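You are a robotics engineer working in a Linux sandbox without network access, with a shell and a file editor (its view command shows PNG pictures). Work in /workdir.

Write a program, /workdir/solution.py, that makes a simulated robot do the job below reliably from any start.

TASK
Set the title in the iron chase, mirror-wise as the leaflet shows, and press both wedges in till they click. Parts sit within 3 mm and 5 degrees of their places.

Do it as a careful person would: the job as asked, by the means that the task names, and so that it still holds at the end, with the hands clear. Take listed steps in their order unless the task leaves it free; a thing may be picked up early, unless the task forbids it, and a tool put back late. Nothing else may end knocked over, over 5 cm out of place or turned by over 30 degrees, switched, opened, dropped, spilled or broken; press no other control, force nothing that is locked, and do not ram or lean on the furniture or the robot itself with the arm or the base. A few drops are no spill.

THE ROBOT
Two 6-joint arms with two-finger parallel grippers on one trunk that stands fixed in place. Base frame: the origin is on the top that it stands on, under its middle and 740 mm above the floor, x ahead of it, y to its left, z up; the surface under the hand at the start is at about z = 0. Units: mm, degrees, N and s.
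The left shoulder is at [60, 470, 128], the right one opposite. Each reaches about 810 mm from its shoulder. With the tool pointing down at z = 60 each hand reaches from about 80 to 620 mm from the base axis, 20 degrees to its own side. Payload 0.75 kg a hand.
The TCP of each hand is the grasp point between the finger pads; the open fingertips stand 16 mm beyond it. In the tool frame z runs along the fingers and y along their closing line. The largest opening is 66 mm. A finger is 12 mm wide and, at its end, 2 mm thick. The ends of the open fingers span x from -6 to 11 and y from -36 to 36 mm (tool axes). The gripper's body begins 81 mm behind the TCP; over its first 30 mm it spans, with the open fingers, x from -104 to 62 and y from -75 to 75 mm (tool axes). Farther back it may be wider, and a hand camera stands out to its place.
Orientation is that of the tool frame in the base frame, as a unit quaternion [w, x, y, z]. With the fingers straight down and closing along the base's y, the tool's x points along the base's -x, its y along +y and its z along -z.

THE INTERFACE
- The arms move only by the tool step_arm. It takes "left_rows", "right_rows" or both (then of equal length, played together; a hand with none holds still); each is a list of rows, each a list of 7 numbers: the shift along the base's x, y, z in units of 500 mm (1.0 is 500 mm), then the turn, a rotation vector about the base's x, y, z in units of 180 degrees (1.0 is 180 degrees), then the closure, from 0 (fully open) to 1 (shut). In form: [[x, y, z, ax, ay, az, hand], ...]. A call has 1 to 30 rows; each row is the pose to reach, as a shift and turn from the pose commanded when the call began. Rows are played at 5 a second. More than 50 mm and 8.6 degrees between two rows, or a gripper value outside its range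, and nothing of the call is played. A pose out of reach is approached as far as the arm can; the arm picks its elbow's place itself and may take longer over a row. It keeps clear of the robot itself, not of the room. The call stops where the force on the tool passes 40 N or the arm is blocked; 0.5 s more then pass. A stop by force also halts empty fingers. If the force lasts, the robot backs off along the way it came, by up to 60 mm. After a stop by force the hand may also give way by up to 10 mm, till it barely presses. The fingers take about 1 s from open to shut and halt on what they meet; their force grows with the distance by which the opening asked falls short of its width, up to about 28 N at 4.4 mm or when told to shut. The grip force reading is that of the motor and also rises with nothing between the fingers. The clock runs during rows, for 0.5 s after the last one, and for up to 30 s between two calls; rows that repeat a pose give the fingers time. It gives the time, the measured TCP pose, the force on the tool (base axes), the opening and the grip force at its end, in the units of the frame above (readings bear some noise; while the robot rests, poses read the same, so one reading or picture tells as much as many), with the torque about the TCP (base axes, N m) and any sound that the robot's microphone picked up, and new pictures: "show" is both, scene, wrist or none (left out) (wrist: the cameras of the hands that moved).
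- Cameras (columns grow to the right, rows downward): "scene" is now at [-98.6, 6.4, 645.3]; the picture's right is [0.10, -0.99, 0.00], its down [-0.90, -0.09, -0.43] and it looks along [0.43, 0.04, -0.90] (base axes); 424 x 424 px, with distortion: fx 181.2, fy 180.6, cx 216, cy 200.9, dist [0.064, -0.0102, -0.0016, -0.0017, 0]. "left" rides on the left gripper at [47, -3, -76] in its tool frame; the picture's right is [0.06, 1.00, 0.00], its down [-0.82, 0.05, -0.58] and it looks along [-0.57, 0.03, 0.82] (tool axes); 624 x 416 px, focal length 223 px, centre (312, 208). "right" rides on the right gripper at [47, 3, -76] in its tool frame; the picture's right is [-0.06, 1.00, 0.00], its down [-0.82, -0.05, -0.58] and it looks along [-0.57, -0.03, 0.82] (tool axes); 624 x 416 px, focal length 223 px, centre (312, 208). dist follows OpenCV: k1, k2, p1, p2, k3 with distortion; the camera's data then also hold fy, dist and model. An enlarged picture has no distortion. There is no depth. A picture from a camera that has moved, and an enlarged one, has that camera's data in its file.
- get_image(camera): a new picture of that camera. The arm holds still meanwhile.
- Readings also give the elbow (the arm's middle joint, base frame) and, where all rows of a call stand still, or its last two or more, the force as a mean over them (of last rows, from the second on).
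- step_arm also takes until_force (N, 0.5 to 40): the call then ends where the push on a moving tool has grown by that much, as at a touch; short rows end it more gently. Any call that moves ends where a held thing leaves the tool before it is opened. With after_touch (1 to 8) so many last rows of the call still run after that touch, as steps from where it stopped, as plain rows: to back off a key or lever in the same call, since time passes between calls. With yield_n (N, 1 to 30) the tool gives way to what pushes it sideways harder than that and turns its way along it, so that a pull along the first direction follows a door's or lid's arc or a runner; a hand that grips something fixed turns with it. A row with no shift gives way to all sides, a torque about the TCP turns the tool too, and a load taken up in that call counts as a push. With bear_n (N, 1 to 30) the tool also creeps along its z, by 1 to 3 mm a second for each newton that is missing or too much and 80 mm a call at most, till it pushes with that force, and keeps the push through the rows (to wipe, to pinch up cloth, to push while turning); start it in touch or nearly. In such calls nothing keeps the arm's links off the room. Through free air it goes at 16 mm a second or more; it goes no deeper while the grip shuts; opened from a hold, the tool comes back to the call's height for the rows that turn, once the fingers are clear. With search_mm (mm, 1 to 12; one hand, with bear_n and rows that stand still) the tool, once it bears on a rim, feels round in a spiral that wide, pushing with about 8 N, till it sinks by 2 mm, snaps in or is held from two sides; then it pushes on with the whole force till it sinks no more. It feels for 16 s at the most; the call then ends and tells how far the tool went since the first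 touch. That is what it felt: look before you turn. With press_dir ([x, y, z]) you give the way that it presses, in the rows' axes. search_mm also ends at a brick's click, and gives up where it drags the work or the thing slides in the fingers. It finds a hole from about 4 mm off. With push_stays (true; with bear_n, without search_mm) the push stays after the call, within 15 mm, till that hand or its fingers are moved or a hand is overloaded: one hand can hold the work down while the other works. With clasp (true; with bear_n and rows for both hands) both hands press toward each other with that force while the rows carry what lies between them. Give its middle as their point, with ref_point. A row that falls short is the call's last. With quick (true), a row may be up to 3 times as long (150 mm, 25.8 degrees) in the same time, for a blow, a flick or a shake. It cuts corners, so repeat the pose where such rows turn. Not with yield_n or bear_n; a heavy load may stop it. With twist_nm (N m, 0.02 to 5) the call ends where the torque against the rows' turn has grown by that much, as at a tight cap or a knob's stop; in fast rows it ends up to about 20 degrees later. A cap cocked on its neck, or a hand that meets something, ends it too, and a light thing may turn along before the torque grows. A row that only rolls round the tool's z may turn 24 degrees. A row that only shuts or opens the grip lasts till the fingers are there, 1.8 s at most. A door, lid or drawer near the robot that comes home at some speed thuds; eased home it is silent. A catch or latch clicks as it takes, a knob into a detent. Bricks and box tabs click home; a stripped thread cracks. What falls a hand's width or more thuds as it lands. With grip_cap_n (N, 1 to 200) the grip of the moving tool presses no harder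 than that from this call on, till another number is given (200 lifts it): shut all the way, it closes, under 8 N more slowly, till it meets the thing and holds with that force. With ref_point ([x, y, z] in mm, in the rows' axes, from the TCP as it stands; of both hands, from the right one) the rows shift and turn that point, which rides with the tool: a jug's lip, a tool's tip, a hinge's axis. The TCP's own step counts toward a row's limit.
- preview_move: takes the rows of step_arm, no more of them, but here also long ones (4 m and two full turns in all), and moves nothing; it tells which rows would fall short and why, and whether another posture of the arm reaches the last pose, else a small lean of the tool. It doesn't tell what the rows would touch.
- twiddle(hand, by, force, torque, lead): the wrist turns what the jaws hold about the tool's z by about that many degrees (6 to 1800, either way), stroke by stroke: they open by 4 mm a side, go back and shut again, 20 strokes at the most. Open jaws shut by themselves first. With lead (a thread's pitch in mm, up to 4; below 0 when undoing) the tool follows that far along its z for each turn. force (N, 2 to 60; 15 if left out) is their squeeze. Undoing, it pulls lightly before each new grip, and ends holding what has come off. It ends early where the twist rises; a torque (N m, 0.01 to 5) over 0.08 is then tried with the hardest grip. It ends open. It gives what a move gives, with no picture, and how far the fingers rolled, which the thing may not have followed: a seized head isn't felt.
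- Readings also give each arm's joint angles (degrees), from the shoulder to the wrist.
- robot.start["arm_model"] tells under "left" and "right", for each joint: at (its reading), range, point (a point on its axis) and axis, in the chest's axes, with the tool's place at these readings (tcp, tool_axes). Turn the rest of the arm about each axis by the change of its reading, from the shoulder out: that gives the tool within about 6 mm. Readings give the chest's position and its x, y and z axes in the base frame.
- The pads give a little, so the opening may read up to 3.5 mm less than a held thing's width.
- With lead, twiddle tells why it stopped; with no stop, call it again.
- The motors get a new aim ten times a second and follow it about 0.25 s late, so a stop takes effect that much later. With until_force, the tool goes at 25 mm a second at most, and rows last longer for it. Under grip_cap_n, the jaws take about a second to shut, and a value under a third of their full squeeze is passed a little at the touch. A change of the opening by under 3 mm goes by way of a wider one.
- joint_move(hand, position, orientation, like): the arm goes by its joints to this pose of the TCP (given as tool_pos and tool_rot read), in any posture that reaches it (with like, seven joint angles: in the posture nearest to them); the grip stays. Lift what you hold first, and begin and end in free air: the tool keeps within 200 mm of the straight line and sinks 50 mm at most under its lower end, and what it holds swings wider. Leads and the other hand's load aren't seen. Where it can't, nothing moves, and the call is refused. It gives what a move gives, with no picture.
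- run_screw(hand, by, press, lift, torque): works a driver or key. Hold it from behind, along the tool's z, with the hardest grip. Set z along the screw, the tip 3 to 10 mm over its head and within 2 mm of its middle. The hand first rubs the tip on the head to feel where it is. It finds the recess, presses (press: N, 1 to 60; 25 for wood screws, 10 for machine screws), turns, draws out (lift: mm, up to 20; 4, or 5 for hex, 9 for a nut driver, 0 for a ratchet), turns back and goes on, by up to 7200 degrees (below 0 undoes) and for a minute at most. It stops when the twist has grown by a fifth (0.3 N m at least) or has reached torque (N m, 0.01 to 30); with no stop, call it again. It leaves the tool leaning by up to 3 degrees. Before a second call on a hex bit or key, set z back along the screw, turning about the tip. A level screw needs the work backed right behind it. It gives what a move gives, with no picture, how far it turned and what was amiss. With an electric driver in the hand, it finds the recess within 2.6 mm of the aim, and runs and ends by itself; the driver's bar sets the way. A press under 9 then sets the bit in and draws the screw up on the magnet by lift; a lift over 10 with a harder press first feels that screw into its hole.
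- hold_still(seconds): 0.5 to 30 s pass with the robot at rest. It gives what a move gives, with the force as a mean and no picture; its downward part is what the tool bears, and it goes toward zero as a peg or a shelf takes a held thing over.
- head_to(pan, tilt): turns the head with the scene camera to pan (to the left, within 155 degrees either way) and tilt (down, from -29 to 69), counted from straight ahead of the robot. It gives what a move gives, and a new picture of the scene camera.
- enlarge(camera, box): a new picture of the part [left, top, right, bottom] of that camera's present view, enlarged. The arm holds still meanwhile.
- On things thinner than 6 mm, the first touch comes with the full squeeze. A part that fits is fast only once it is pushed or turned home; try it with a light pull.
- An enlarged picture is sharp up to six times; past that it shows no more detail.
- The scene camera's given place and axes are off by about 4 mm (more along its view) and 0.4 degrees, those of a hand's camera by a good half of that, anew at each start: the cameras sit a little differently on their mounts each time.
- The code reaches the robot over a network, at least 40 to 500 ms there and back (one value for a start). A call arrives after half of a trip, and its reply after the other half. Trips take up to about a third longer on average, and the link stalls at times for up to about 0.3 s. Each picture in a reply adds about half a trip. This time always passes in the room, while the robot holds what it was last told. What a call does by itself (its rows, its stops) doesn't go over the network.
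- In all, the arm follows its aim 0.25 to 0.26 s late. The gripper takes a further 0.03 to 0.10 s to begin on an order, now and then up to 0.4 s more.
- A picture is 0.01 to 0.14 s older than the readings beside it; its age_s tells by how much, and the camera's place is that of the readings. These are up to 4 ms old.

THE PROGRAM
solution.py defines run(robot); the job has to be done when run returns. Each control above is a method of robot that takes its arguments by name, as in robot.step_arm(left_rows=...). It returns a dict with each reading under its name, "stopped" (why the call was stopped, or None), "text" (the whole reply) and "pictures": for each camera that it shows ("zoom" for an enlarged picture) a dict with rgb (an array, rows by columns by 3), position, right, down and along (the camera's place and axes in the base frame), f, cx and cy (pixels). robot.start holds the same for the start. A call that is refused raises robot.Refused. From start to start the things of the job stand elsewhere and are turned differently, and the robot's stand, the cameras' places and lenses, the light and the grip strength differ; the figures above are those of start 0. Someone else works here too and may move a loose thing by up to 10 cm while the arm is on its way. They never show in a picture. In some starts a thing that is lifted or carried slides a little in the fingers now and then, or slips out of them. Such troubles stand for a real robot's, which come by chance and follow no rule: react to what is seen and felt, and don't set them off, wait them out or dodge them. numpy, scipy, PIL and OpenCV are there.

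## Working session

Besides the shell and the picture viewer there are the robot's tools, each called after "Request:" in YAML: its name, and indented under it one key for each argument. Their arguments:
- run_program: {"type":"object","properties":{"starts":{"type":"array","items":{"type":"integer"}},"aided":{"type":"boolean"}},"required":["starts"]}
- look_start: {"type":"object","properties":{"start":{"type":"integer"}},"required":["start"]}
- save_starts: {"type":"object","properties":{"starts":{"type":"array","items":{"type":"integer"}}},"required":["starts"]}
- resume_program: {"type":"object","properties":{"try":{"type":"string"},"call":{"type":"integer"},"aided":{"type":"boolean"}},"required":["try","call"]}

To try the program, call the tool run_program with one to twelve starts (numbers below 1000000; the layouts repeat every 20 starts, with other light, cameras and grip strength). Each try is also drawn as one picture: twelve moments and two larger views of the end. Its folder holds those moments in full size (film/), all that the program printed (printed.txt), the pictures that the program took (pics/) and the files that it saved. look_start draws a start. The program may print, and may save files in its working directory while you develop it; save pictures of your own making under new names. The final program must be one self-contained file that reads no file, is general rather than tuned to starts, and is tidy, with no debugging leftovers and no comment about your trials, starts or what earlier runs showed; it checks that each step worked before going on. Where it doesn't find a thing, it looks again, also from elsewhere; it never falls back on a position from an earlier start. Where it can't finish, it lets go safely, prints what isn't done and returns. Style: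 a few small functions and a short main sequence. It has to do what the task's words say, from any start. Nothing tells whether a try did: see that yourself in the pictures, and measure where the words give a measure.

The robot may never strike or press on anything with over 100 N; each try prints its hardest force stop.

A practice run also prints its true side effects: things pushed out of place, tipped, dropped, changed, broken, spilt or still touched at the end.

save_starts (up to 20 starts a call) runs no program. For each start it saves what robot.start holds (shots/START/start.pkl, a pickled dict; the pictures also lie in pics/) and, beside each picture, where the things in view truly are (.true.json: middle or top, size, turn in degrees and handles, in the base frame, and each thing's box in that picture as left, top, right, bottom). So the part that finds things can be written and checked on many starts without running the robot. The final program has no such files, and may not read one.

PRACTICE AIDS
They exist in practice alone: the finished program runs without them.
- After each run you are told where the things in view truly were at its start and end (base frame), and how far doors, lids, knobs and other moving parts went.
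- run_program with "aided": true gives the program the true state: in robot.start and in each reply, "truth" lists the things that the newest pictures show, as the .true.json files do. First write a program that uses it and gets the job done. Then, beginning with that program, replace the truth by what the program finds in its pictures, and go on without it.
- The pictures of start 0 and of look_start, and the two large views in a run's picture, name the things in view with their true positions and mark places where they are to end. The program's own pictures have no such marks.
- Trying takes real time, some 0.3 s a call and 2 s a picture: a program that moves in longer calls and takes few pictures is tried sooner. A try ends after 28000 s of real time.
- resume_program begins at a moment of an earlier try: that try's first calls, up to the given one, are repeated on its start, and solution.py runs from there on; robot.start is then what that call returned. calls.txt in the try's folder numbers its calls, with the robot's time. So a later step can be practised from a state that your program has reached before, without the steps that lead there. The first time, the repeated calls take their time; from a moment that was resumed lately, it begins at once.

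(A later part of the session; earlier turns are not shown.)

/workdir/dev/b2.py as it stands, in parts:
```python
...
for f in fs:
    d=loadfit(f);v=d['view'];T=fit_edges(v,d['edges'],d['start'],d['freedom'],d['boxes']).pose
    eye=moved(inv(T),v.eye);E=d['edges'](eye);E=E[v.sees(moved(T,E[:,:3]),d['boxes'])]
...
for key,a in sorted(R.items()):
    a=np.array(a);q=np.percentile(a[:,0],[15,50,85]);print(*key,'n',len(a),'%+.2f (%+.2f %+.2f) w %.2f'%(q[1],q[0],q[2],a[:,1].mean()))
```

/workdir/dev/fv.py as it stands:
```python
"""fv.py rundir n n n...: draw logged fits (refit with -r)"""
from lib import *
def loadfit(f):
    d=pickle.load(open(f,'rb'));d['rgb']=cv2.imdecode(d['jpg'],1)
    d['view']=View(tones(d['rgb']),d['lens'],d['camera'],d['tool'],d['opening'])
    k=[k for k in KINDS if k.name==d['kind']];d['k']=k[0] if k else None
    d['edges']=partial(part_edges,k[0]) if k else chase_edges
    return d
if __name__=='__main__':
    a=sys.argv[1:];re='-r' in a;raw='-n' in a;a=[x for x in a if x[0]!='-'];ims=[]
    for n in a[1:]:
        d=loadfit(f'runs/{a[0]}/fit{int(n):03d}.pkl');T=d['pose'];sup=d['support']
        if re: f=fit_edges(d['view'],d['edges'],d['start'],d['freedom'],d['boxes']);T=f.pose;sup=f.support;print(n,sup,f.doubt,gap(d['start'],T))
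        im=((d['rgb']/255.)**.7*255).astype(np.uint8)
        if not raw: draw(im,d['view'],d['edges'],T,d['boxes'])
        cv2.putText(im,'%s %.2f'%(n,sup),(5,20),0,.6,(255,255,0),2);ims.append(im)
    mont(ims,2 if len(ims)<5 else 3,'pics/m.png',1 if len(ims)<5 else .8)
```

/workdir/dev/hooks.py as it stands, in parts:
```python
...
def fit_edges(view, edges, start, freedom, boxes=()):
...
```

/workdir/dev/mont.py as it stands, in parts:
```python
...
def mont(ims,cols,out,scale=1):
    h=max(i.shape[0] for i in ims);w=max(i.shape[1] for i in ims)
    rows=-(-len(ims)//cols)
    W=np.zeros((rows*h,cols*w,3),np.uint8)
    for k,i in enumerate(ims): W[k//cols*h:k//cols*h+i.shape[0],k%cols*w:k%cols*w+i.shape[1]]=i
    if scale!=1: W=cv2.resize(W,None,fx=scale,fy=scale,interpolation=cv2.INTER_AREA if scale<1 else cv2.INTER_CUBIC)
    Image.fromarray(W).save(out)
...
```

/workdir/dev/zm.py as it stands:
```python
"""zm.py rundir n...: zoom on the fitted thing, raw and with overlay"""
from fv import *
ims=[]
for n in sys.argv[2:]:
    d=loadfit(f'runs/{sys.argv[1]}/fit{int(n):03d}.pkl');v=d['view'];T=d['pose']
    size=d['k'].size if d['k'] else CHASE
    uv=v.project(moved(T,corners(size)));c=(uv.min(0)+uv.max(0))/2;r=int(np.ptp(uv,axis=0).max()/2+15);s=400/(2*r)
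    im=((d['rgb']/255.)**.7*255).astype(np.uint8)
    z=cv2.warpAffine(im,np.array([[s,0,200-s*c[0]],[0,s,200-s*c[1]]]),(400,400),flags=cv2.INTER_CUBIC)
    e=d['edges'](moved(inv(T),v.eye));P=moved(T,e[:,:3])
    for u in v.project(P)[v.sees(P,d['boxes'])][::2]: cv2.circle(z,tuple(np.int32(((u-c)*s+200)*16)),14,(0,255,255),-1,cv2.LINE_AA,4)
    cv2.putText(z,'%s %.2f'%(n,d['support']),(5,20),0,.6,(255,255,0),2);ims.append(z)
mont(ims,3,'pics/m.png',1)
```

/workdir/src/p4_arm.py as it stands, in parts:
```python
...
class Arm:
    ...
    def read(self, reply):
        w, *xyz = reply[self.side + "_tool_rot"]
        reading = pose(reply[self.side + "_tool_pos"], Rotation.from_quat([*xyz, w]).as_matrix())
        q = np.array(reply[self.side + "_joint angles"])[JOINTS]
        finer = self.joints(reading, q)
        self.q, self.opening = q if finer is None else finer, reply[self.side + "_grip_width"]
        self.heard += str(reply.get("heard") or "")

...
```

Request:
run_program:
  starts: [1,2,3,4,5,6,7,8,9,10]
  aided: true

```text
start 1: the program ran to its end; ended at 534 s after 532 calls; force stops 0; side effects: none; picture: runs/023_start1/film.png
truly, at the start (base frame, mm): iron chase middle [218.0, -41.0, 9.0], turned 1.0 degrees; letter m type middle [397.0, -263.0, 12.0], turned 84.0 degrees; letter u type middle [114.0, 239.0, 12.0], turned 91.0 degrees; letter b type middle [414.0, -208.0, 12.0], turned -17.0 degrees; letter l type middle [290.0, 320.0, 12.0], turned -150.0 degrees; letter a type middle [131.0, 151.0, 12.0], turned -157.0 degrees; rosette type middle [259.0, -180.0, 12.0], turned -176.0 degrees; wooden spacer middle [317.0, 72.0, 10.0], turned 86.0 degrees; wooden spacer middle [55.0, -231.0, 10.0], turned -82.0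 degrees; red wedge middle [325.0, -166.0, 11.0], turned -162.0 degrees; orange wedge middle [250.0, 177.0, 11.0], turned 132.0 degrees; title leaflet middle [445.0, 70.0, 147.0], turned -91.0 degrees; red handle middle [305.0, -325.0, 45.0], turned -90.0 degrees; blue handle middle [235.0, -325.0, 45.0], turned -90.0 degrees; green handle middle [375.0, -325.0, 45.0], turned -90.0 degrees; white handle middle [335.0, -390.0, 45.0], turned -90.0 degrees
truly, at the end (base frame, mm): iron chase middle [218.0, -41.0, 9.0], turned 1.0 degrees; letter m type middle [161.0, -18.0, 20.0], turned 1.0 degrees; letter u type middle [188.0, -18.0, 20.0], turned 1.0 degrees; letter b type middle [212.0, -17.0, 20.0], turned 1.0 degrees; letter l type middle [234.0, -17.0, 20.0], turned 1.0 degrees; letter a type middle [258.0, -17.0, 20.0], turned 2.0 degrees; rosette type middle [209.0, -69.0, 20.0], turned -179.0 degrees; wooden spacer middle [247.0, -69.0, 18.0], turned 1.0 degrees; wooden spacer middle [172.0, -70.0, 18.0], turned -179.0 degrees; red wedge middle [281.0, -16.0, 19.0], turned -179.0 degrees; orange wedge middle [282.0, -68.0, 19.0], turned 1.0 degrees; yellow handle middle [235.0, -390.0, 45.0], turned -90.0 degrees; white handle middle [335.0, -390.0, 45.0], turned -90.0 degrees; red handle middle [305.0, -325.0, 45.0], turned -90.0 degrees; blue handle middle [235.0, -325.0, 45.0], turned -90.0 degrees; ferrule middle [225.0, -460.0, 7.0], turned -90.0 degrees
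Looking again: the letter B is not where it was
Looking again: the chase is not where it was
The title is set, and both wedges have clicked.
VERDICT ok, worst 1.5 mm

start 2: the program ran to its end; ended at 615 s after 507 calls; force stops 0; side effects: none; picture: runs/023_start2/film.png
truly, at the start (base frame, mm): iron chase middle [232.0, 26.0, 9.0], turned -145.0 degrees; letter m type middle [151.0, -213.0, 12.0], turned -4.0 degrees; letter u type middle [218.0, 200.0, 12.0], turned 114.0 degrees; letter b type middle [380.0, 132.0, 12.0], turned -20.0 degrees; letter l type middle [286.0, 169.0, 12.0], turned 37.0 degrees; letter a type middle [380.0, -8.0, 12.0], turned 104.0 degrees; rosette type middle [299.0, -202.0, 12.0], turned -41.0 degrees; wooden spacer middle [247.0, 337.0, 10.0], turned -44.0 degrees; wooden spacer middle [278.0, -131.0, 10.0], turned -51.0 degrees; red wedge middle [337.0, -102.0, 11.0], turned -59.0 degrees; orange wedge middle [308.0, 269.0, 11.0], turned 102.0 degrees; title leaflet middle [482.0, 0.0, 147.0], turned -90.0 degrees; green handle middle [375.0, -325.0, 45.0], turned -90.0 degrees; red handle middle [305.0, -325.0, 45.0], turned -90.0 degrees; blue handle middle [235.0, -325.0, 45.0], turned -90.0 degrees; white handle middle [335.0, -390.0, 45.0], turned -90.0 degrees
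truly, at the end (base frame, mm): iron chase middle [232.0, 26.0, 9.0], turned -145.0 degrees; letter m type middle [293.0, 39.0, 20.0], turned -145.0 degrees; letter u type middle [271.0, 24.0, 20.0], turned -145.0 degrees; letter b type middle [251.0, 10.0, 20.0], turned -145.0 degrees; letter l type middle [233.0, -3.0, 20.0], turned -145.0 degrees; letter a type middle [213.0, -16.0, 20.0], turned -145.0 degrees; rosette type middle [223.0, 55.0, 20.0], turned -55.0 degrees; wooden spacer middle [254.0, 76.0, 18.0], turned 35.0 degrees; wooden spacer middle [193.0, 33.0, 18.0], turned -145.0 degrees; red wedge middle [194.0, -30.0, 19.0], turned -145.0 degrees; orange wedge middle [164.0, 13.0, 19.0], turned -145.0 degrees; yellow handle middle [235.0, -390.0, 45.0], turned -90.0 degrees; white handle middle [335.0, -390.0, 45.0], turned -90.0 degrees; red handle middle [305.0, -325.0, 45.0], turned -90.0 degrees; blue handle middle [235.0, -325.0, 45.0], turned -90.0 degrees; ferrule middle [225.0, -460.0, 7.0], turned -90.0 degrees
Looking again: the right arm was stopped
Looking again: the chase is not where it was
The title is set, and both wedges have clicked.
VERDICT ok, worst 2.1 mm

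start 3: the program ran to its end; ended at 511 s after 503 calls; force stops 0; side effects: none; picture: runs/023_start3/film.png
truly, at the start (base frame, mm): iron chase middle [311.0, 13.0, 9.0], turned 96.0 degrees; letter m type middle [132.0, -142.0, 12.0], turned 107.0 degrees; letter u type middle [266.0, 266.0, 12.0], turned 156.0 degrees; letter b type middle [130.0, -278.0, 12.0], turned -94.0 degrees; letter l type middle [46.0, 209.0, 12.0], turned -103.0 degrees; letter a type middle [174.0, -38.0, 12.0], turned -105.0 degrees; rosette type middle [375.0, -279.0, 12.0], turned 61.0 degrees; wooden spacer middle [246.0, 202.0, 10.0], turned -134.0 degrees; wooden spacer middle [212.0, -144.0, 10.0], turned -43.0 degrees; red wedge middle [78.0, -213.0, 11.0], turned 147.0 degrees; orange wedge middle [223.0, 98.0, 11.0], turned -179.0 degrees; title leaflet middle [488.0, 26.0, 147.0], turned -90.0 degrees; red handle middle [305.0, -325.0, 45.0], turned -90.0 degrees; green handle middle [375.0, -325.0, 45.0], turned -90.0 degrees; blue handle middle [235.0, -325.0, 45.0], turned -90.0 degrees; white handle middle [335.0, -390.0, 45.0], turned -90.0 degrees
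truly, at the end (base frame, mm): iron chase middle [311.0, 13.0, 9.0], turned 96.0 degrees; letter m type middle [293.0, -47.0, 20.0], turned 96.0 degrees; letter u type middle [290.0, -20.0, 20.0], turned 97.0 degrees; letter b type middle [287.0, 4.0, 20.0], turned 97.0 degrees; letter l type middle [285.0, 26.0, 20.0], turned 96.0 degrees; letter a type middle [283.0, 51.0, 20.0], turned 96.0 degrees; rosette type middle [340.0, 7.0, 20.0], turned -84.0 degrees; wooden spacer middle [344.0, -29.0, 18.0], turned -84.0 degrees; wooden spacer middle [336.0, 44.0, 18.0], turned 96.0 degrees; red wedge middle [280.0, 73.0, 19.0], turned -84.0 degrees; orange wedge middle [332.0, 79.0, 19.0], turned 96.0 degrees; yellow handle middle [235.0, -390.0, 45.0], turned -90.0 degrees; white handle middle [335.0, -390.0, 45.0], turned -90.0 degrees; red handle middle [305.0, -325.0, 45.0], turned -90.0 degrees; blue handle middle [235.0, -325.0, 45.0], turned -90.0 degrees; ferrule middle [225.0, -460.0, 7.0], turned -90.0 degrees
Looking again: the red wedge is not seen in the fingers
Looking again: the spacer is not where it was
Looking again: the spacer is not where it was
The title is set, and both wedges have clicked.
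VERDICT ok, worst 1.8 mm

start 4: the program ran to its end; ended at 571 s after 536 calls; force stops 0; side effects: none; picture: runs/023_start4/film.png
truly, at the start (base frame, mm): iron chase middle [190.0, -28.0, 9.0], turned 129.0 degrees; letter m type middle [34.0, -178.0, 12.0], turned 163.0 degrees; letter u type middle [215.0, 139.0, 12.0], turned 109.0 degrees; letter b type middle [337.0, -150.0, 12.0], turned -42.0 degrees; letter l type middle [301.0, 205.0, 12.0], turned -120.0 degrees; letter a type middle [151.0, 196.0, 12.0], turned -136.0 degrees; rosette type middle [300.0, -264.0, 12.0], turned -27.0 degrees; wooden spacer middle [351.0, 10.0, 10.0], turned 39.0 degrees; wooden spacer middle [133.0, -232.0, 10.0], turned -165.0 degrees; red wedge middle [350.0, -68.0, 11.0], turned -48.0 degrees; orange wedge middle [357.0, 121.0, 11.0], turned 51.0 degrees; title leaflet middle [476.0, 5.0, 147.0], turned -90.0 degrees; red handle middle [305.0, -325.0, 45.0], turned -90.0 degrees; green handle middle [375.0, -325.0, 45.0], turned -90.0 degrees; blue handle middle [235.0, -325.0, 45.0], turned -90.0 degrees; white handle middle [335.0, -390.0, 45.0], turned -90.0 degrees
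truly, at the end (base frame, mm): iron chase middle [190.0, -28.0, 9.0], turned 129.0 degrees; letter m type middle [208.0, -88.0, 20.0], turned 129.0 degrees; letter u type middle [191.0, -67.0, 20.0], turned 129.0 degrees; letter b type middle [176.0, -48.0, 20.0], turned 129.0 degrees; letter l type middle [161.0, -31.0, 20.0], turned 129.0 degrees; letter a type middle [146.0, -13.0, 20.0], turned 129.0 degrees; rosette type middle [217.0, -18.0, 20.0], turned 39.0 degrees; wooden spacer middle [194.0, 11.0, 18.0], turned -51.0 degrees; wooden spacer middle [241.0, -46.0, 18.0], turned -51.0 degrees; red wedge middle [132.0, 6.0, 19.0], turned -51.0 degrees; orange wedge middle [172.0, 39.0, 19.0], turned -52.0 degrees; yellow handle middle [235.0, -390.0, 45.0], turned -90.0 degrees; white handle middle [335.0, -390.0, 45.0], turned -90.0 degrees; blue handle middle [235.0, -325.0, 45.0], turned -90.0 degrees; ferrule middle [225.0, -460.0, 7.0], turned -90.0 degrees; red handle middle [305.0, -325.0, 45.0], turned -90.0 degrees
Looking again: the chase is not where it was
Looking again: the orange wedge is not where it was
The title is set, and both wedges have clicked.
VERDICT ok, worst 2.4 mm

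start 5: the program ran to its end; ended at 950 s after 964 calls; force stops 0; side effects: none; picture: runs/023_start5/film.png
truly, at the start (base frame, mm): iron chase middle [308.0, -10.0, 9.0], turned -90.0 degrees; letter m type middle [288.0, -251.0, 12.0], turned -78.0 degrees; letter u type middle [349.0, 189.0, 12.0], turned 176.0 degrees; letter b type middle [185.0, -241.0, 12.0], turned -99.0 degrees; letter l type middle [335.0, 341.0, 12.0], turned 15.0 degrees; letter a type middle [260.0, 142.0, 12.0], turned -71.0 degrees; rosette type middle [280.0, -173.0, 12.0], turned -24.0 degrees; wooden spacer middle [251.0, 302.0, 10.0], turned -17.0 degrees; wooden spacer middle [130.0, -96.0, 10.0], turned -51.0 degrees; red wedge middle [351.0, -158.0, 11.0], turned -43.0 degrees; orange wedge middle [219.0, -27.0, 11.0], turned -60.0 degrees; title leaflet middle [482.0, 0.0, 147.0], turned -90.0 degrees; red handle middle [305.0, -325.0, 45.0], turned -90.0 degrees; green handle middle [375.0, -325.0, 45.0], turned -90.0 degrees; blue handle middle [235.0, -325.0, 45.0], turned -90.0 degrees; white handle middle [335.0, -390.0, 45.0], turned -90.0 degrees
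truly, at the end (base frame, mm): iron chase middle [308.0, -10.0, 9.0], turned -90.0 degrees; letter m type middle [332.0, 48.0, 20.0], turned -90.0 degrees; letter u type middle [332.0, 21.0, 20.0], turned -90.0 degrees; letter b type middle [332.0, -3.0, 20.0], turned -90.0 degrees; letter l type middle [332.0, -25.0, 20.0], turned -90.0 degrees; letter a type middle [332.0, -49.0, 20.0], turned -90.0 degrees; rosette type middle [280.0, -173.0, 12.0], turned -24.0 degrees; wooden spacer middle [251.0, 302.0, 10.0], turned -17.0 degrees; wooden spacer middle [130.0, -96.0, 10.0], turned -51.0 degrees; red wedge middle [166.0, 17.0, 11.0], turned 179.0 degrees; orange wedge middle [219.0, -27.0, 11.0], turned -60.0 degrees; yellow handle middle [235.0, -390.0, 45.0], turned -90.0 degrees; white handle middle [335.0, -390.0, 45.0], turned -90.0 degrees; red handle middle [305.0, -325.0, 45.0], turned -90.0 degrees; blue handle middle [235.0, -325.0, 45.0], turned -90.0 degrees; ferrule middle [225.0, -460.0, 7.0], turned -90.0 degrees
Looking again: the right arm was stopped
Looking again: the letter U is not seen in the fingers
Looking again: the red wedge does not go into its channel
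Looking again: the red wedge does not go into its channel
Looking again: the chase is not where it was
Looking again: the red wedge does not go into its channel
Looking again: the red wedge is not seen in the fingers
Looking again: the chase is not where it was
Not done: red wedge, spacer, rosette, spacer, orange wedge
VERDICT ['red wedge', 'spacer', 'rosette', 'spacer', 'orange wedge']

start 6: the program ran to its end; ended at 750 s after 642 calls; force stops 0; side effects: none; picture: runs/023_start6/film.png
truly, at the start (base frame, mm): iron chase middle [295.0, 0.0, 9.0], turned -90.0 degrees; letter m type middle [167.0, 14.0, 12.0], turned -156.0 degrees; letter u type middle [471.0, 328.0, 12.0], turned -33.0 degrees; letter b type middle [334.0, -269.0, 12.0], turned -121.0 degrees; letter l type middle [379.0, -73.0, 12.0], turned -164.0 degrees; letter a type middle [344.0, 136.0, 12.0], turned -86.0 degrees; rosette type middle [278.0, -160.0, 12.0], turned 145.0 degrees; wooden spacer middle [230.0, 179.0, 10.0], turned 82.0 degrees; wooden spacer middle [55.0, -218.0, 10.0], turned -45.0 degrees; red wedge middle [130.0, 90.0, 11.0], turned -12.0 degrees; orange wedge middle [62.0, 81.0, 11.0], turned -41.0 degrees; title leaflet middle [482.0, 0.0, 147.0], turned -90.0 degrees; red handle middle [305.0, -325.0, 45.0], turned -90.0 degrees; green handle middle [375.0, -325.0, 45.0], turned -90.0 degrees; blue handle middle [235.0, -325.0, 45.0], turned -90.0 degrees; white handle middle [335.0, -390.0, 45.0], turned -90.0 degrees
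truly, at the end (base frame, mm): iron chase middle [295.0, 0.0, 9.0], turned -90.0 degrees; letter m type middle [319.0, 57.0, 20.0], turned -90.0 degrees; letter u type middle [319.0, 30.0, 20.0], turned -90.0 degrees; letter b type middle [319.0, 6.0, 20.0], turned -90.0 degrees; letter l type middle [319.0, -16.0, 20.0], turned -90.0 degrees; letter a type middle [319.0, -40.0, 20.0], turned -90.0 degrees; rosette type middle [267.0, 9.0, 20.0], turned -180.0 degrees; wooden spacer middle [267.0, 46.0, 18.0], turned 90.0 degrees; wooden spacer middle [267.0, -28.0, 18.0], turned -90.0 degrees; red wedge middle [319.0, -64.0, 19.0], turned 90.0 degrees; orange wedge middle [267.0, -64.0, 19.0], turned -90.0 degrees; yellow handle middle [235.0, -390.0, 45.0], turned -90.0 degrees; white handle middle [335.0, -390.0, 45.0], turned -90.0 degrees; blue handle middle [235.0, -325.0, 45.0], turned -90.0 degrees; red handle middle [305.0, -325.0, 45.0], turned -90.0 degrees; ferrule middle [225.0, -460.0, 7.0], turned -90.0 degrees
Looking again: the red wedge is not where it was
Looking again: the red wedge is not seen in the fingers
Looking again: the red wedge is not where it was
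Looking again: the orange wedge is not where it was
Looking again: the chase is not where it was
The title is set, and both wedges have clicked.
VERDICT ok, worst 1.7 mm

start 7: the program ran to its end; ended at 464 s after 503 calls; force stops 0; side effects: none; picture: runs/023_start7/film.png
truly, at the start (base frame, mm): iron chase middle [288.0, 99.0, 9.0], turned -93.0 degrees; letter m type middle [321.0, -125.0, 12.0], turned -18.0 degrees; letter u type middle [322.0, 324.0, 12.0], turned 169.0 degrees; letter b type middle [176.0, 180.0, 12.0], turned -27.0 degrees; letter l type middle [313.0, 392.0, 12.0], turned -62.0 degrees; letter a type middle [330.0, -30.0, 12.0], turned -24.0 degrees; rosette type middle [161.0, -35.0, 12.0], turned -6.0 degrees; wooden spacer middle [239.0, 277.0, 10.0], turned 119.0 degrees; wooden spacer middle [58.0, -89.0, 10.0], turned -59.0 degrees; red wedge middle [389.0, 98.0, 11.0], turned -121.0 degrees; orange wedge middle [307.0, 247.0, 11.0], turned -21.0 degrees; tool leaflet middle [482.0, -470.0, 147.0], turned -90.0 degrees; iron tool stand middle [310.0, -470.0, 17.0], turned -90.0 degrees; white handle middle [335.0, -290.0, 45.0], turned -90.0 degrees; star head middle [343.0, -670.0, 34.0], turned -90.0 degrees; ferrule middle [225.0, -470.0, 7.0], turned -90.0 degrees
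truly, at the end (base frame, mm): iron chase middle [288.0, 99.0, 9.0], turned -93.0 degrees; letter m type middle [315.0, 155.0, 20.0], turned -93.0 degrees; letter u type middle [314.0, 128.0, 20.0], turned -93.0 degrees; letter b type middle [312.0, 104.0, 20.0], turned -93.0 degrees; letter l type middle [311.0, 82.0, 20.0], turned -93.0 degrees; letter a type middle [311.0, 56.0, 20.0], turned -93.0 degrees; rosette type middle [261.0, 109.0, 20.0], turned 87.0 degrees; wooden spacer middle [263.0, 146.0, 18.0], turned 87.0 degrees; wooden spacer middle [259.0, 72.0, 18.0], turned -93.0 degrees; red wedge middle [309.0, 34.0, 19.0], turned -93.0 degrees; orange wedge middle [257.0, 37.0, 19.0], turned 87.0 degrees; iron tool stand middle [310.0, -470.0, 17.0], turned -90.0 degrees; ferrule middle [225.0, -415.0, 7.0], turned -90.0 degrees; ferrule middle [225.0, -470.0, 7.0], turned -90.0 degrees; tool leaflet middle [482.0, -470.0, 147.0], turned -90.0 degrees; ferrule middle [225.0, -360.0, 7.0], turned -90.0 degrees
Looking again: the red wedge is not where it was
Looking again: the orange wedge is not where it was
The title is set, and both wedges have clicked.
VERDICT ok, worst 1.6 mm

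start 8: the program ran to its end; ended at 448 s after 441 calls; force stops 0; side effects: none; picture: runs/023_start8/film.png
truly, at the start (base frame, mm): iron chase middle [121.0, 118.0, 9.0], turned 98.0 degrees; letter m type middle [356.0, 7.0, 12.0], turned 147.0 degrees; letter u type middle [210.0, -14.0, 12.0], turned -105.0 degrees; letter b type middle [380.0, 197.0, 12.0], turned 62.0 degrees; letter l type middle [361.0, 317.0, 12.0], turned -41.0 degrees; letter a type middle [258.0, 351.0, 12.0], turned -38.0 degrees; rosette type middle [101.0, -155.0, 12.0], turned 21.0 degrees; wooden spacer middle [377.0, 126.0, 10.0], turned -147.0 degrees; wooden spacer middle [270.0, 103.0, 10.0], turned 24.0 degrees; red wedge middle [310.0, -40.0, 11.0], turned -100.0 degrees; orange wedge middle [242.0, 177.0, 11.0], turned -136.0 degrees; title leaflet middle [487.0, 92.0, 147.0], turned -90.0 degrees; red handle middle [305.0, -225.0, 45.0], turned -90.0 degrees; blue handle middle [235.0, -225.0, 45.0], turned -90.0 degrees; green handle middle [375.0, -225.0, 45.0], turned -90.0 degrees; white handle middle [335.0, -290.0, 45.0], turned -90.0 degrees
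truly, at the end (base frame, mm): iron chase middle [121.0, 118.0, 9.0], turned 98.0 degrees; letter m type middle [105.0, 58.0, 20.0], turned 98.0 degrees; letter u type middle [101.0, 84.0, 20.0], turned 98.0 degrees; letter b type middle [99.0, 108.0, 20.0], turned 98.0 degrees; letter l type middle [95.0, 130.0, 20.0], turned 98.0 degrees; letter a type middle [92.0, 154.0, 20.0], turned 98.0 degrees; rosette type middle [150.0, 111.0, 20.0], turned 98.0 degrees; wooden spacer middle [156.0, 72.0, 23.0], turned -82.0 degrees; wooden spacer middle [145.0, 149.0, 18.0], turned -82.0 degrees; red wedge middle [88.0, 178.0, 19.0], turned -82.0 degrees; orange wedge middle [140.0, 185.0, 19.0], turned 98.0 degrees; iron tool stand middle [310.0, -470.0, 17.0], turned -90.0 degrees; tool leaflet middle [481.0, -470.0, 147.0], turned -90.0 degrees; ferrule middle [225.0, -415.0, 7.0], turned -90.0 degrees; ferrule middle [225.0, -470.0, 7.0], turned -90.0 degrees; ferrule middle [225.0, -360.0, 7.0], turned -90.0 degrees
The title is set, and both wedges have clicked.
VERDICT ['spacer']

start 9: the program ran to its end; ended at 856 s after 738 calls; force stops 0; side effects: none; picture: runs/023_start9/film.png
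truly, at the start (base frame, mm): iron chase middle [263.0, 34.0, 9.0], turned 161.0 degrees; letter m type middle [449.0, -307.0, 12.0], turned -68.0 degrees; letter u type middle [380.0, 173.0, 12.0], turned 174.0 degrees; letter b type middle [319.0, -121.0, 12.0], turned 22.0 degrees; letter l type middle [160.0, 197.0, 12.0], turned 15.0 degrees; letter a type middle [381.0, 248.0, 12.0], turned -171.0 degrees; rosette type middle [364.0, -183.0, 12.0], turned 57.0 degrees; wooden spacer middle [288.0, 227.0, 10.0], turned 108.0 degrees; wooden spacer middle [76.0, -14.0, 10.0], turned -85.0 degrees; red wedge middle [223.0, -91.0, 11.0], turned 48.0 degrees; orange wedge middle [131.0, 321.0, 11.0], turned -137.0 degrees; title leaflet middle [482.0, -29.0, 147.0], turned -90.0 degrees; red handle middle [305.0, -325.0, 45.0], turned -90.0 degrees; blue handle middle [235.0, -325.0, 45.0], turned -90.0 degrees; green handle middle [375.0, -325.0, 45.0], turned -90.0 degrees; yellow handle middle [235.0, -390.0, 45.0], turned -90.0 degrees
truly, at the end (base frame, mm): iron chase middle [263.0, 34.0, 9.0], turned 161.0 degrees; letter m type middle [310.0, -7.0, 20.0], turned 161.0 degrees; letter u type middle [284.0, 1.0, 20.0], turned 161.0 degrees; letter b type middle [261.0, 10.0, 20.0], turned 161.0 degrees; letter l type middle [240.0, 17.0, 20.0], turned 161.0 degrees; letter a type middle [217.0, 24.0, 20.0], turned 161.0 degrees; rosette type middle [281.0, 58.0, 20.0], turned 71.0 degrees; wooden spacer middle [316.0, 46.0, 18.0], turned 161.0 degrees; wooden spacer middle [246.0, 70.0, 18.0], turned 161.0 degrees; red wedge middle [195.0, 33.0, 19.0], turned 161.0 degrees; orange wedge middle [204.0, -60.0, 11.0], turned 180.0 degrees; yellow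 handle middle [235.0, -390.0, 45.0], turned -90.0 degrees; white handle middle [335.0, -390.0, 45.0], turned -90.0 degrees; blue handle middle [235.0, -325.0, 45.0], turned -90.0 degrees; red handle middle [305.0, -325.0, 45.0], turned -90.0 degrees; ferrule middle [225.0, -460.0, 7.0], turned -90.0 degrees
Looking again: the letter M is not seen in the fingers
Looking again: the left arm was stopped
Looking again: the right arm was stopped
Looking again: the spacer is not where it was
Looking again: the orange wedge is not where it was
Looking again: the orange wedge is not where it was
Looking again: the orange wedge is not where it was
Looking again: the chase is not where it was
Not done: orange wedge
VERDICT ['orange wedge']

start 10: the program ran to its end; ended at 713 s after 683 calls; force stops 0; side effects: none; picture: runs/023_start10/film.png
truly, at the start (base frame, mm): iron chase middle [228.0, 22.0, 9.0], turned -172.0 degrees; letter m type middle [90.0, 82.0, 12.0], turned -105.0 degrees; letter u type middle [264.0, 134.0, 12.0], turned -162.0 degrees; letter b type middle [203.0, 163.0, 12.0], turned -180.0 degrees; letter l type middle [121.0, 230.0, 12.0], turned 103.0 degrees; letter a type middle [103.0, -141.0, 12.0], turned -19.0 degrees; rosette type middle [204.0, -132.0, 12.0], turned 157.0 degrees; wooden spacer middle [159.0, 341.0, 10.0], turned 164.0 degrees; wooden spacer middle [288.0, -189.0, 10.0], turned 81.0 degrees; red wedge middle [118.0, -217.0, 11.0], turned -121.0 degrees; orange wedge middle [241.0, 196.0, 11.0], turned -12.0 degrees; title leaflet middle [416.0, 28.0, 147.0], turned -94.0 degrees; green handle middle [325.0, -275.0, 45.0], turned -90.0 degrees; red handle middle [255.0, -275.0, 45.0],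 turned -90.0 degrees; blue handle middle [185.0, -275.0, 45.0], turned -90.0 degrees; white handle middle [285.0, -340.0, 45.0], turned -90.0 degrees
truly, at the end (base frame, mm): iron chase middle [228.0, 22.0, 9.0], turned -172.0 degrees; letter m type middle [288.0, 6.0, 20.0], turned -172.0 degrees; letter u type middle [261.0, 2.0, 20.0], turned -172.0 degrees; letter b type middle [238.0, -1.0, 20.0], turned -172.0 degrees; letter l type middle [216.0, -4.0, 20.0], turned -172.0 degrees; letter a type middle [192.0, -7.0, 20.0], turned -172.0 degrees; rosette type middle [233.0, 51.0, 20.0], turned -82.0 degrees; wooden spacer middle [196.0, 46.0, 18.0], turned -172.0 degrees; wooden spacer middle [270.0, 57.0, 18.0], turned -172.0 degrees; red wedge middle [169.0, -10.0, 20.0], turned 8.0 degrees; orange wedge middle [162.0, 41.0, 19.0], turned 7.0 degrees; tool leaflet middle [431.0, -520.0, 147.0], turned -90.0 degrees; white handle middle [285.0, -340.0, 45.0], turned -90.0 degrees; iron tool stand middle [260.0, -520.0, 17.0], turned -90.0 degrees; yellow handle middle [185.0, -340.0, 45.0], turned -90.0 degrees; ferrule middle [175.0, -410.0, 7.0], turned -90.0 degrees
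Looking again: the chase is not where it was
Looking again: the chase is not where it was
Looking again: the chase is not where it was
Looking again: the red wedge is not where it was
Looking again: no way to bring the red wedge to its place
Looking again: no way to bring the red wedge to its place
Looking again: no way to bring the red wedge to its place
Not done: red wedge
VERDICT ok, worst 2.0 mm
```

```bash
cd /workdir && cat > dev/tr.sh <<'EOF'
#!/bin/bash
# tr.sh run pattern [n]: lines before each matching PRINT
for r in runs/$1; do echo "== $r"; grep -v preview $r/log.txt | sed -E 's/ +/ /g; s/trim \[[^]]*\]//; s/array//g; s/doubt \[[^]]*\]//' | grep -B${3:-2} "PRINT.*$2" | cut -c1-${4:-170}; done
EOF
chmod +x dev/tr.sh; dev/tr.sh '023_start[259]' "was stopped" 4 260
```

```text
== runs/023_start2
 44.4 move right n 5 to [ 147.4 -210. 72.5] miss [-0.1 -0.1 1.8 0. 0.2 0.1]  w 29.5
 44.4 fit 3 letter M held sup 1.00  chg [-0.3 0.1 -0.1 -0. -0.5 -0.1]
 44.4 PICK call 21 cpu 1.1 ('held', ([-0.9, -0.1, -1. , -0. , 0.5, 0.1]), 'err', ([-0.2, -0.1, -0.1, 1.1, 0.5, -0.1]))
 50.9 REPLY step_arm stopped in row 20 (right hand): the held thing left the tool; the commanded pose is now the measured one {'stopped in row 20 (right hand)': 'the held thing left the tool; the commanded pose is now the measured one'}
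 51.9 PRINT Looking again: the right arm was stopped
== runs/023_start5
 35.1 fit 2 letter M sup 0.81  chg [-0.7 1.3 0.9 0.2 -0. 0.1]
 36.6 move right n 1 to [ 289.4 -245.5 27.2] miss [-0.2 -1.8 -1.2 -0.3 -0. -0.1]  w 42.1
 37.7 move right n 1 to [ 289.4 -245.5 27.2] miss [ 0.1 0.1 1.2 0.3 -0.1 0. ]  w 42.1
 41.2 REPLY step_arm stopped in row 6 (right hand): the held thing left the tool; the commanded pose is now the measured one {'stopped in row 6 (right hand)': 'the held thing left the tool; the commanded pose is now the measured one'}
 42.0 PRINT Looking again: the right arm was stopped
== runs/023_start9
 287.2 move left n 5 to [157.9 198.4 72.5] miss [-0.7 -0.7 0.2 -0.2 -0. 0.2]  w 28.8
 287.2 fit 33 letter L held sup 1.00  chg [ 0. -0.2 -0.7 -0. 0.4 0. ]
 287.2 PICK call 146 cpu 1.6 ('held', ([-0.8, 0.2, 2.3, 0.1, -0.6, -0. ]), 'err', ([ 0.3, -0.3, -0. , -0.6, -0.1, -0.3]))
 291.8 REPLY step_arm stopped in row 15 (left hand): the held thing left the tool; the commanded pose is now the measured one {'stopped in row 15 (left hand)': 'the held thing left the tool; the commanded pose is now the measured one'}
 292.7 PRINT Looking again: the left arm was stopped
--
 490.7 move right n 1 to [ 366.6 -177.5 27.4] miss [-0.1 0.4 2. 0.1 -0.2 0.4]  w 34.8
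 491.9 move right n 1 to [ 366.6 -177.5 27.4] miss [ 1.2 1.5 0.5 0.3 -0.4 -0.3]  w 34.8
 493.2 move right n 1 to [ 366.6 -177.5 27.4] miss [ 0.2 0.6 0.5 0.1 -0.1 -0.1]  w 34.8
 496.9 REPLY step_arm stopped in row 6 (right hand): the held thing left the tool; the commanded pose is now the measured one {'stopped in row 6 (right hand)': 'the held thing left the tool; the commanded pose is now the measured one'}
 497.8 PRINT Looking again: the right arm was stopped
```

```bash
cd /workdir && dev/tr.sh '023_start*' "in the fingers" 3 150 | grep -v "^==.*[1248]$"; dev/tr.sh '023_start*' "not where" 1 130 | grep -v "^--" | grep -v PRINT
```

```text
== runs/023_start10
== runs/023_start3
 222.0 fit 38 red wedge held sup 0.52  chg [ 0.4 -0.2 -0.3 -0.2 -0.2 -0.1]
 222.0 fit 39 red wedge held sup 0.67  chg [-2.9 1. -3.4 1.2 2.2 -0.1]
 222.0 fit 40 red wedge held sup 0.52  chg [ 0.4 -0.2 -0.3 -0.2 -0.2 -0.1]
 222.0 PRINT Looking again: the red wedge is not seen in the fingers
== runs/023_start5
 136.3 fit 17 letter U held sup 0.12  chg [-0.4 0.1 0.1 -0. -0.3 0. ]
 136.3 fit 18 letter U held sup 0.00  chg [0. 0. 0. 0. 0. 0.]
 136.3 fit 19 letter U held sup 0.12  chg [-0.4 0.1 0.1 -0. -0.3 0. ]
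 136.3 PRINT Looking again: the letter U is not seen in the fingers
--
 871.1 fit 119 red wedge held sup 0.52  chg [ 0.5 -0.1 0.5 0. -1.8 -0. ]
 871.1 fit 120 red wedge held sup 0.67  chg [ 2.8 0.6 -5. 0.1 -0.8 -0.1]
 871.1 fit 121 red wedge held sup 0.52  chg [ 0.5 -0.1 0.5 0. -1.8 -0. ]
 871.1 PRINT Looking again: the red wedge is not seen in the fingers
== runs/023_start6
 353.7 fit 46 red wedge held sup 0.52  chg [ 0.2 -0.2 -0.1 0.1 0.4 0. ]
 353.7 fit 47 red wedge held sup 0.67  chg [-2.8 1.1 -3.1 0.7 3.3 0.1]
 353.7 fit 48 red wedge held sup 0.52  chg [ 0.2 -0.2 -0.1 0.1 0.4 0. ]
 353.7 PRINT Looking again: the red wedge is not seen in the fingers
== runs/023_start7
== runs/023_start9
 88.4 fit 7 letter M held sup 0.33  chg [ 0.6 0.3 -0.3 -0. -0.6 0. ]
 88.4 fit 8 letter M held sup 0.44  chg [-7.8 -0.5 5. -0.1 1.4 -3.2]
 88.4 fit 9 letter M held sup 0.33  chg [ 0.6 0.3 -0.3 -0. -0.6 0. ]
 88.4 PRINT Looking again: the letter M is not seen in the fingers
== runs/023_start1
 118.2 fit 17 letter B sup 0.03  chg [0. 0. 0. 0. 0. 0.]
 444.1 fit 80 chase sup 0.55  chg [-1.6 -5.6 0.2 -0.7 0. 0.4]
== runs/023_start10
 46.2 fit 5 chase sup 0.53  chg [-3.2 1.7 -5.5 0.5 0.6 -0.8]
 130.5 fit 14 chase sup 0.31  chg [-0.5 0.6 -0. 0.1 0.1 -0.2]
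 238.0 fit 30 chase sup 0.47  chg [-0.1 0.5 0.1 0.1 0. 0.2]
 444.4 fit 61 red wedge sup 0.52  chg [-1.3 0.9 -0.2 0.2 0.1 0. ]
== runs/023_start2
 498.4 fit 77 chase sup 0.52  chg [ 0.3 0.7 0.4 0.1 -0.1 0. ]
== runs/023_start3
 372.7 fit 66 spacer sup 0.53  chg [ 1. -0.4 -0.4 0. -0. 0. ]
 401.4 fit 67 spacer sup 0.53  chg [-0.9 -1.6 -0.4 -0.2 0.4 1.8]
== runs/023_start4
 441.4 fit 72 chase sup 0.55  chg [ 0.1 -0.1 -0.3 -0. -0. 0. ]
 483.5 fit 76 orange wedge sup 0.53  chg [-0.5 0. -1. 0. 0.1 0.1]
== runs/023_start5
 664.1 fit 95 chase sup 0.52  chg [-0.2 0.3 0.6 0.1 -0. 0.2]
 926.8 fit 130 chase sup 0.48  chg [ 0.2 0.2 0.8 0.1 -0. -0.1]
== runs/023_start6
 303.6 fit 43 red wedge sup 0.54  chg [-0.2 0. -0.6 0. -0. -0.1]
 404.8 fit 53 red wedge sup 0.27  chg [-1.3 -1.1 -0.8 -0.3 0.2 0.1]
 593.3 fit 85 orange wedge sup 0.53  chg [-0.6 -0.5 -2.1 -0.2 0. -0.1]
 652.6 fit 92 chase sup 0.40  chg [-1.3 0.5 0.3 0. 0.1 0.3]
== runs/023_start7
 230.9 fit 41 red wedge sup 0.52  chg [ 0.2 -0.1 -0.4 0. -0.1 0.2]
 389.0 fit 73 orange wedge sup 0.53  chg [-0.9 0.2 -0.1 0.1 0.1 -0.1]
== runs/023_start8
== runs/023_start9
 577.4 fit 71 spacer sup 0.51  chg [-0.9 0.7 0.1 0.1 -0.2 0.1]
 683.5 fit 87 orange wedge sup 0.71  chg [-0.8 -3.7 1.8 -0.3 0. 1.6]
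 715.1 fit 88 orange wedge sup 0.71  chg [-0.9 -3.6 2.1 -0.2 0.1 1.5]
 744.9 fit 89 orange wedge sup 0.76  chg [-0.5 -4. 1.8 -0.7 -0.3 2.4]
 824.8 fit 101 chase sup 0.43  chg [ 0.4 0.4 0.4 0.1 -0.1 -0.2]
```

```bash
cd /workdir && python3 - <<'EOF'
s=open('dev/zm.py').read()
s=s.replace('''for n in sys.argv[2:]:
    d=loadfit(f'runs/{sys.argv[1]}/fit{int(n):03d}.pkl');v=d['view'];T=d['pose']
''','''re='-r' in sys.argv
for n in [a for a in sys.argv[2:] if a!='-r']:
    st,k=n.split(':');d=loadfit(f'runs/{sys.argv[1]}_start{st}/fit{int(k):03d}.pkl');v=d['view'];T=d['pose']
    if re: f=fit_edges(v,d['edges'],d['start'],d['freedom'],d['boxes']);T=f.pose;d['support']=f.support
''').replace("mont(ims,3,'pics/m.png',1)","mont(ims,4,'pics/m.png',.8)").replace("r=int(np.ptp(uv,axis=0).max()/2+15)","r=min(int(np.ptp(uv,axis=0).max()/2+15),260);c=c if d['k'] else np.array([312,208.])")
open('dev/zm.py','w').write(s)
EOF
python3 dev/zm.py 023 3:38 5:119 6:46 9:7 10:61 3:66 3:67 4:76 6:43 6:53 7:41 9:87
```

```text
(no output)
```

View /workdir/pics/m.png

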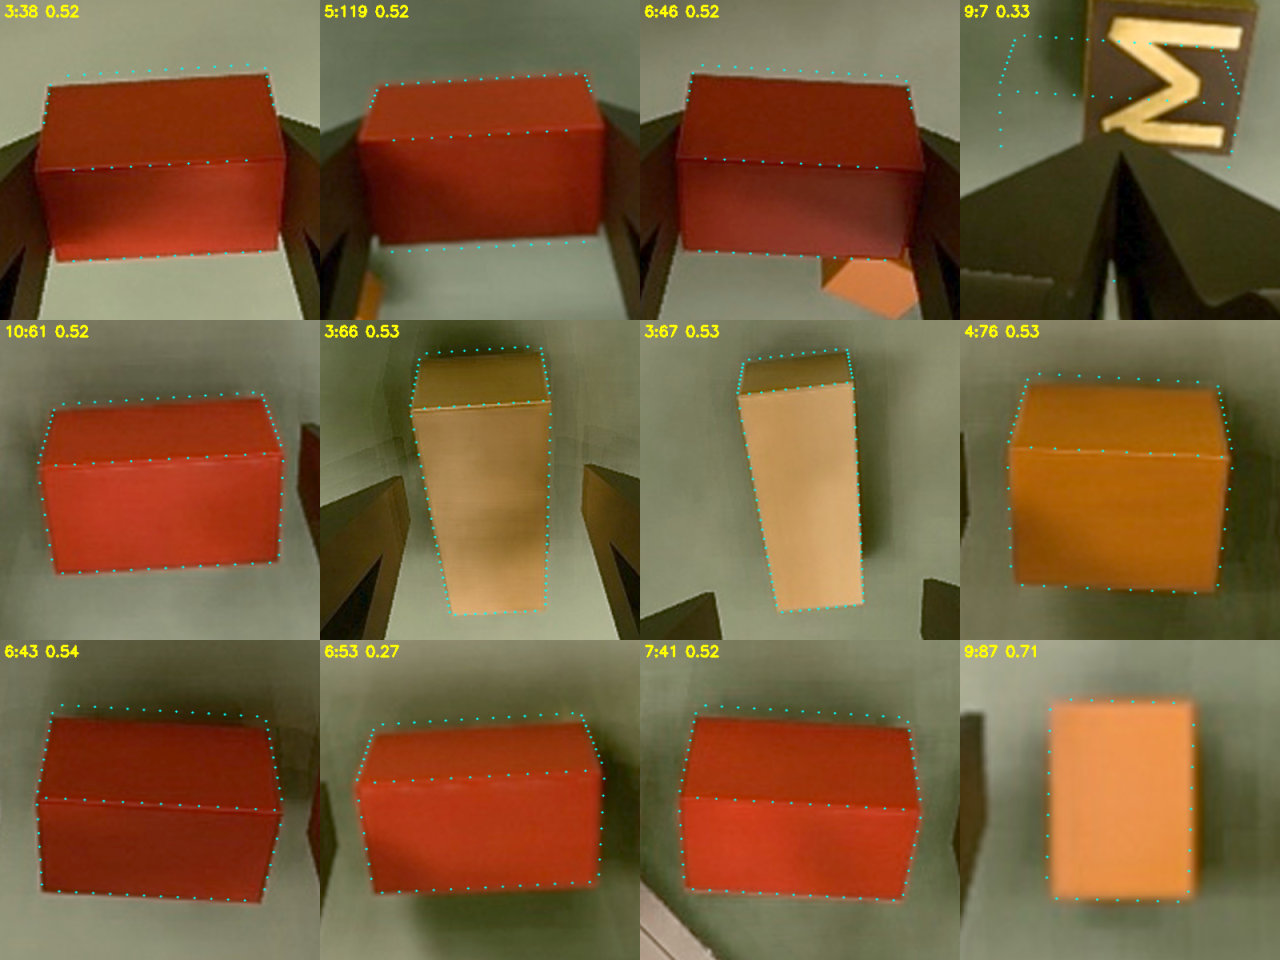

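```bash
cd /workdir && sed -i "s/print(\*key,'n',len(a),'%+.2f (%+.2f %+.2f) w %.2f'%(q\[1\],q\[0\],q\[2\],a\[:,1\].mean()))/print(*key,'n',len(a),'%+.2f (%+.2f %+.2f) w %.2f'%(q[1],q[0],q[2],a[:,1].mean())) if len(a)>15 else 0/; s/T=fit_edges(v,d\['edges'\],d\['start'\],d\['freedom'\],d\['boxes'\]).pose/T=fit_edges(v,d['edges'],d['start'],d['freedom'],d['boxes']).pose if '-r' in sys.argv else d['pose']/" dev/b2.py; python3 dev/b2.py '023*'; python3 dev/fv.py 023_start10 5 14 30;  cp pics/m.png pics/m1.png; python3 dev/zm.py 023 1:80 10:5 10:14 10:30 2:77 4:72 5:95 5:130 6:92 9:101
```

```text
chase chan x 8 far n 283 -0.22 (-0.86 -0.03) w 0.96
chase chan x 16 far n 303 +0.14 (+0.03 +0.31) w 0.99
chase chan y 8 far n 132 -0.04 (-0.26 +0.12) w 0.97
chase chan y 16 far n 149 +0.27 (+0.04 +0.56) w 0.98
chase chan y 16 near n 192 +0.50 (-0.12 +0.80) w 0.99
chase mark x 18 far n 253 +0.14 (+0.01 +0.26) w 0.94
chase mark x 18 near n 154 +0.04 (-0.06 +0.31) w 0.96
chase mark y 18 far n 253 +0.18 (+0.02 +0.46) w 0.96
chase mark y 18 near n 238 +0.09 (-0.06 +0.24) w 0.95
chase outl x 18 far n 346 -0.29 (-0.43 -0.08) w 0.92
chase outl y 0 near n 103 -0.12 (-0.33 -0.05) w 0.98
chase outl y 18 far n 250 -0.31 (-0.94 -0.06) w 0.91
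chase outl y 18 near n 133 +0.22 (-0.04 +0.71) w 0.99
orange wedge x top outl n 39 +0.09 (-0.09 +0.26) w 0.99
orange wedge y bot outl n 73 -0.05 (-0.35 +0.11) w 0.96
orange wedge y top crease n 73 -0.00 (-0.05 +0.11) w 0.90
orange wedge y top outl n 80 -0.01 (-0.49 +0.17) w 0.96
orange wedge z  outl n 76 +0.15 (-0.03 +0.53) w 0.96
red wedge x top outl n 42 +0.01 (-0.10 +0.13) w 1.00
red wedge y bot outl n 104 -0.09 (-0.73 +0.18) w 1.00
red wedge y top crease n 104 +0.00 (-0.13 +0.06) w 0.85
red wedge y top outl n 104 -0.06 (-0.37 +0.04) w 1.00
red wedge z  outl n 104 -0.01 (-0.08 +0.28) w 1.00
spacer x top outl n 105 -0.00 (-0.28 +0.10) w 0.93
spacer y bot outl n 93 -0.04 (-0.40 +0.14) w 0.73
spacer y top crease n 93 -0.00 (-0.04 +0.02) w 0.91
spacer y top outl n 105 -0.04 (-0.21 +0.81) w 0.72
spacer z  outl n 98 +0.06 (-0.10 +0.22) w 0.70
type x bot outl n 19 -0.02 (-0.23 +0.09) w 0.92
type x top outl n 240 -0.09 (-0.18 +0.04) w 0.95
type x top rim n 19 +0.00 (-0.04 +0.09) w 0.94
type y bot outl n 279 -0.04 (-0.22 +0.07) w 0.96
type y top outl n 285 -0.06 (-0.18 +0.02) w 0.97
type y top rim n 278 -0.01 (-0.05 +0.05) w 0.99
type z  outl n 292 -0.08 (-0.22 +0.02) w 0.96
```

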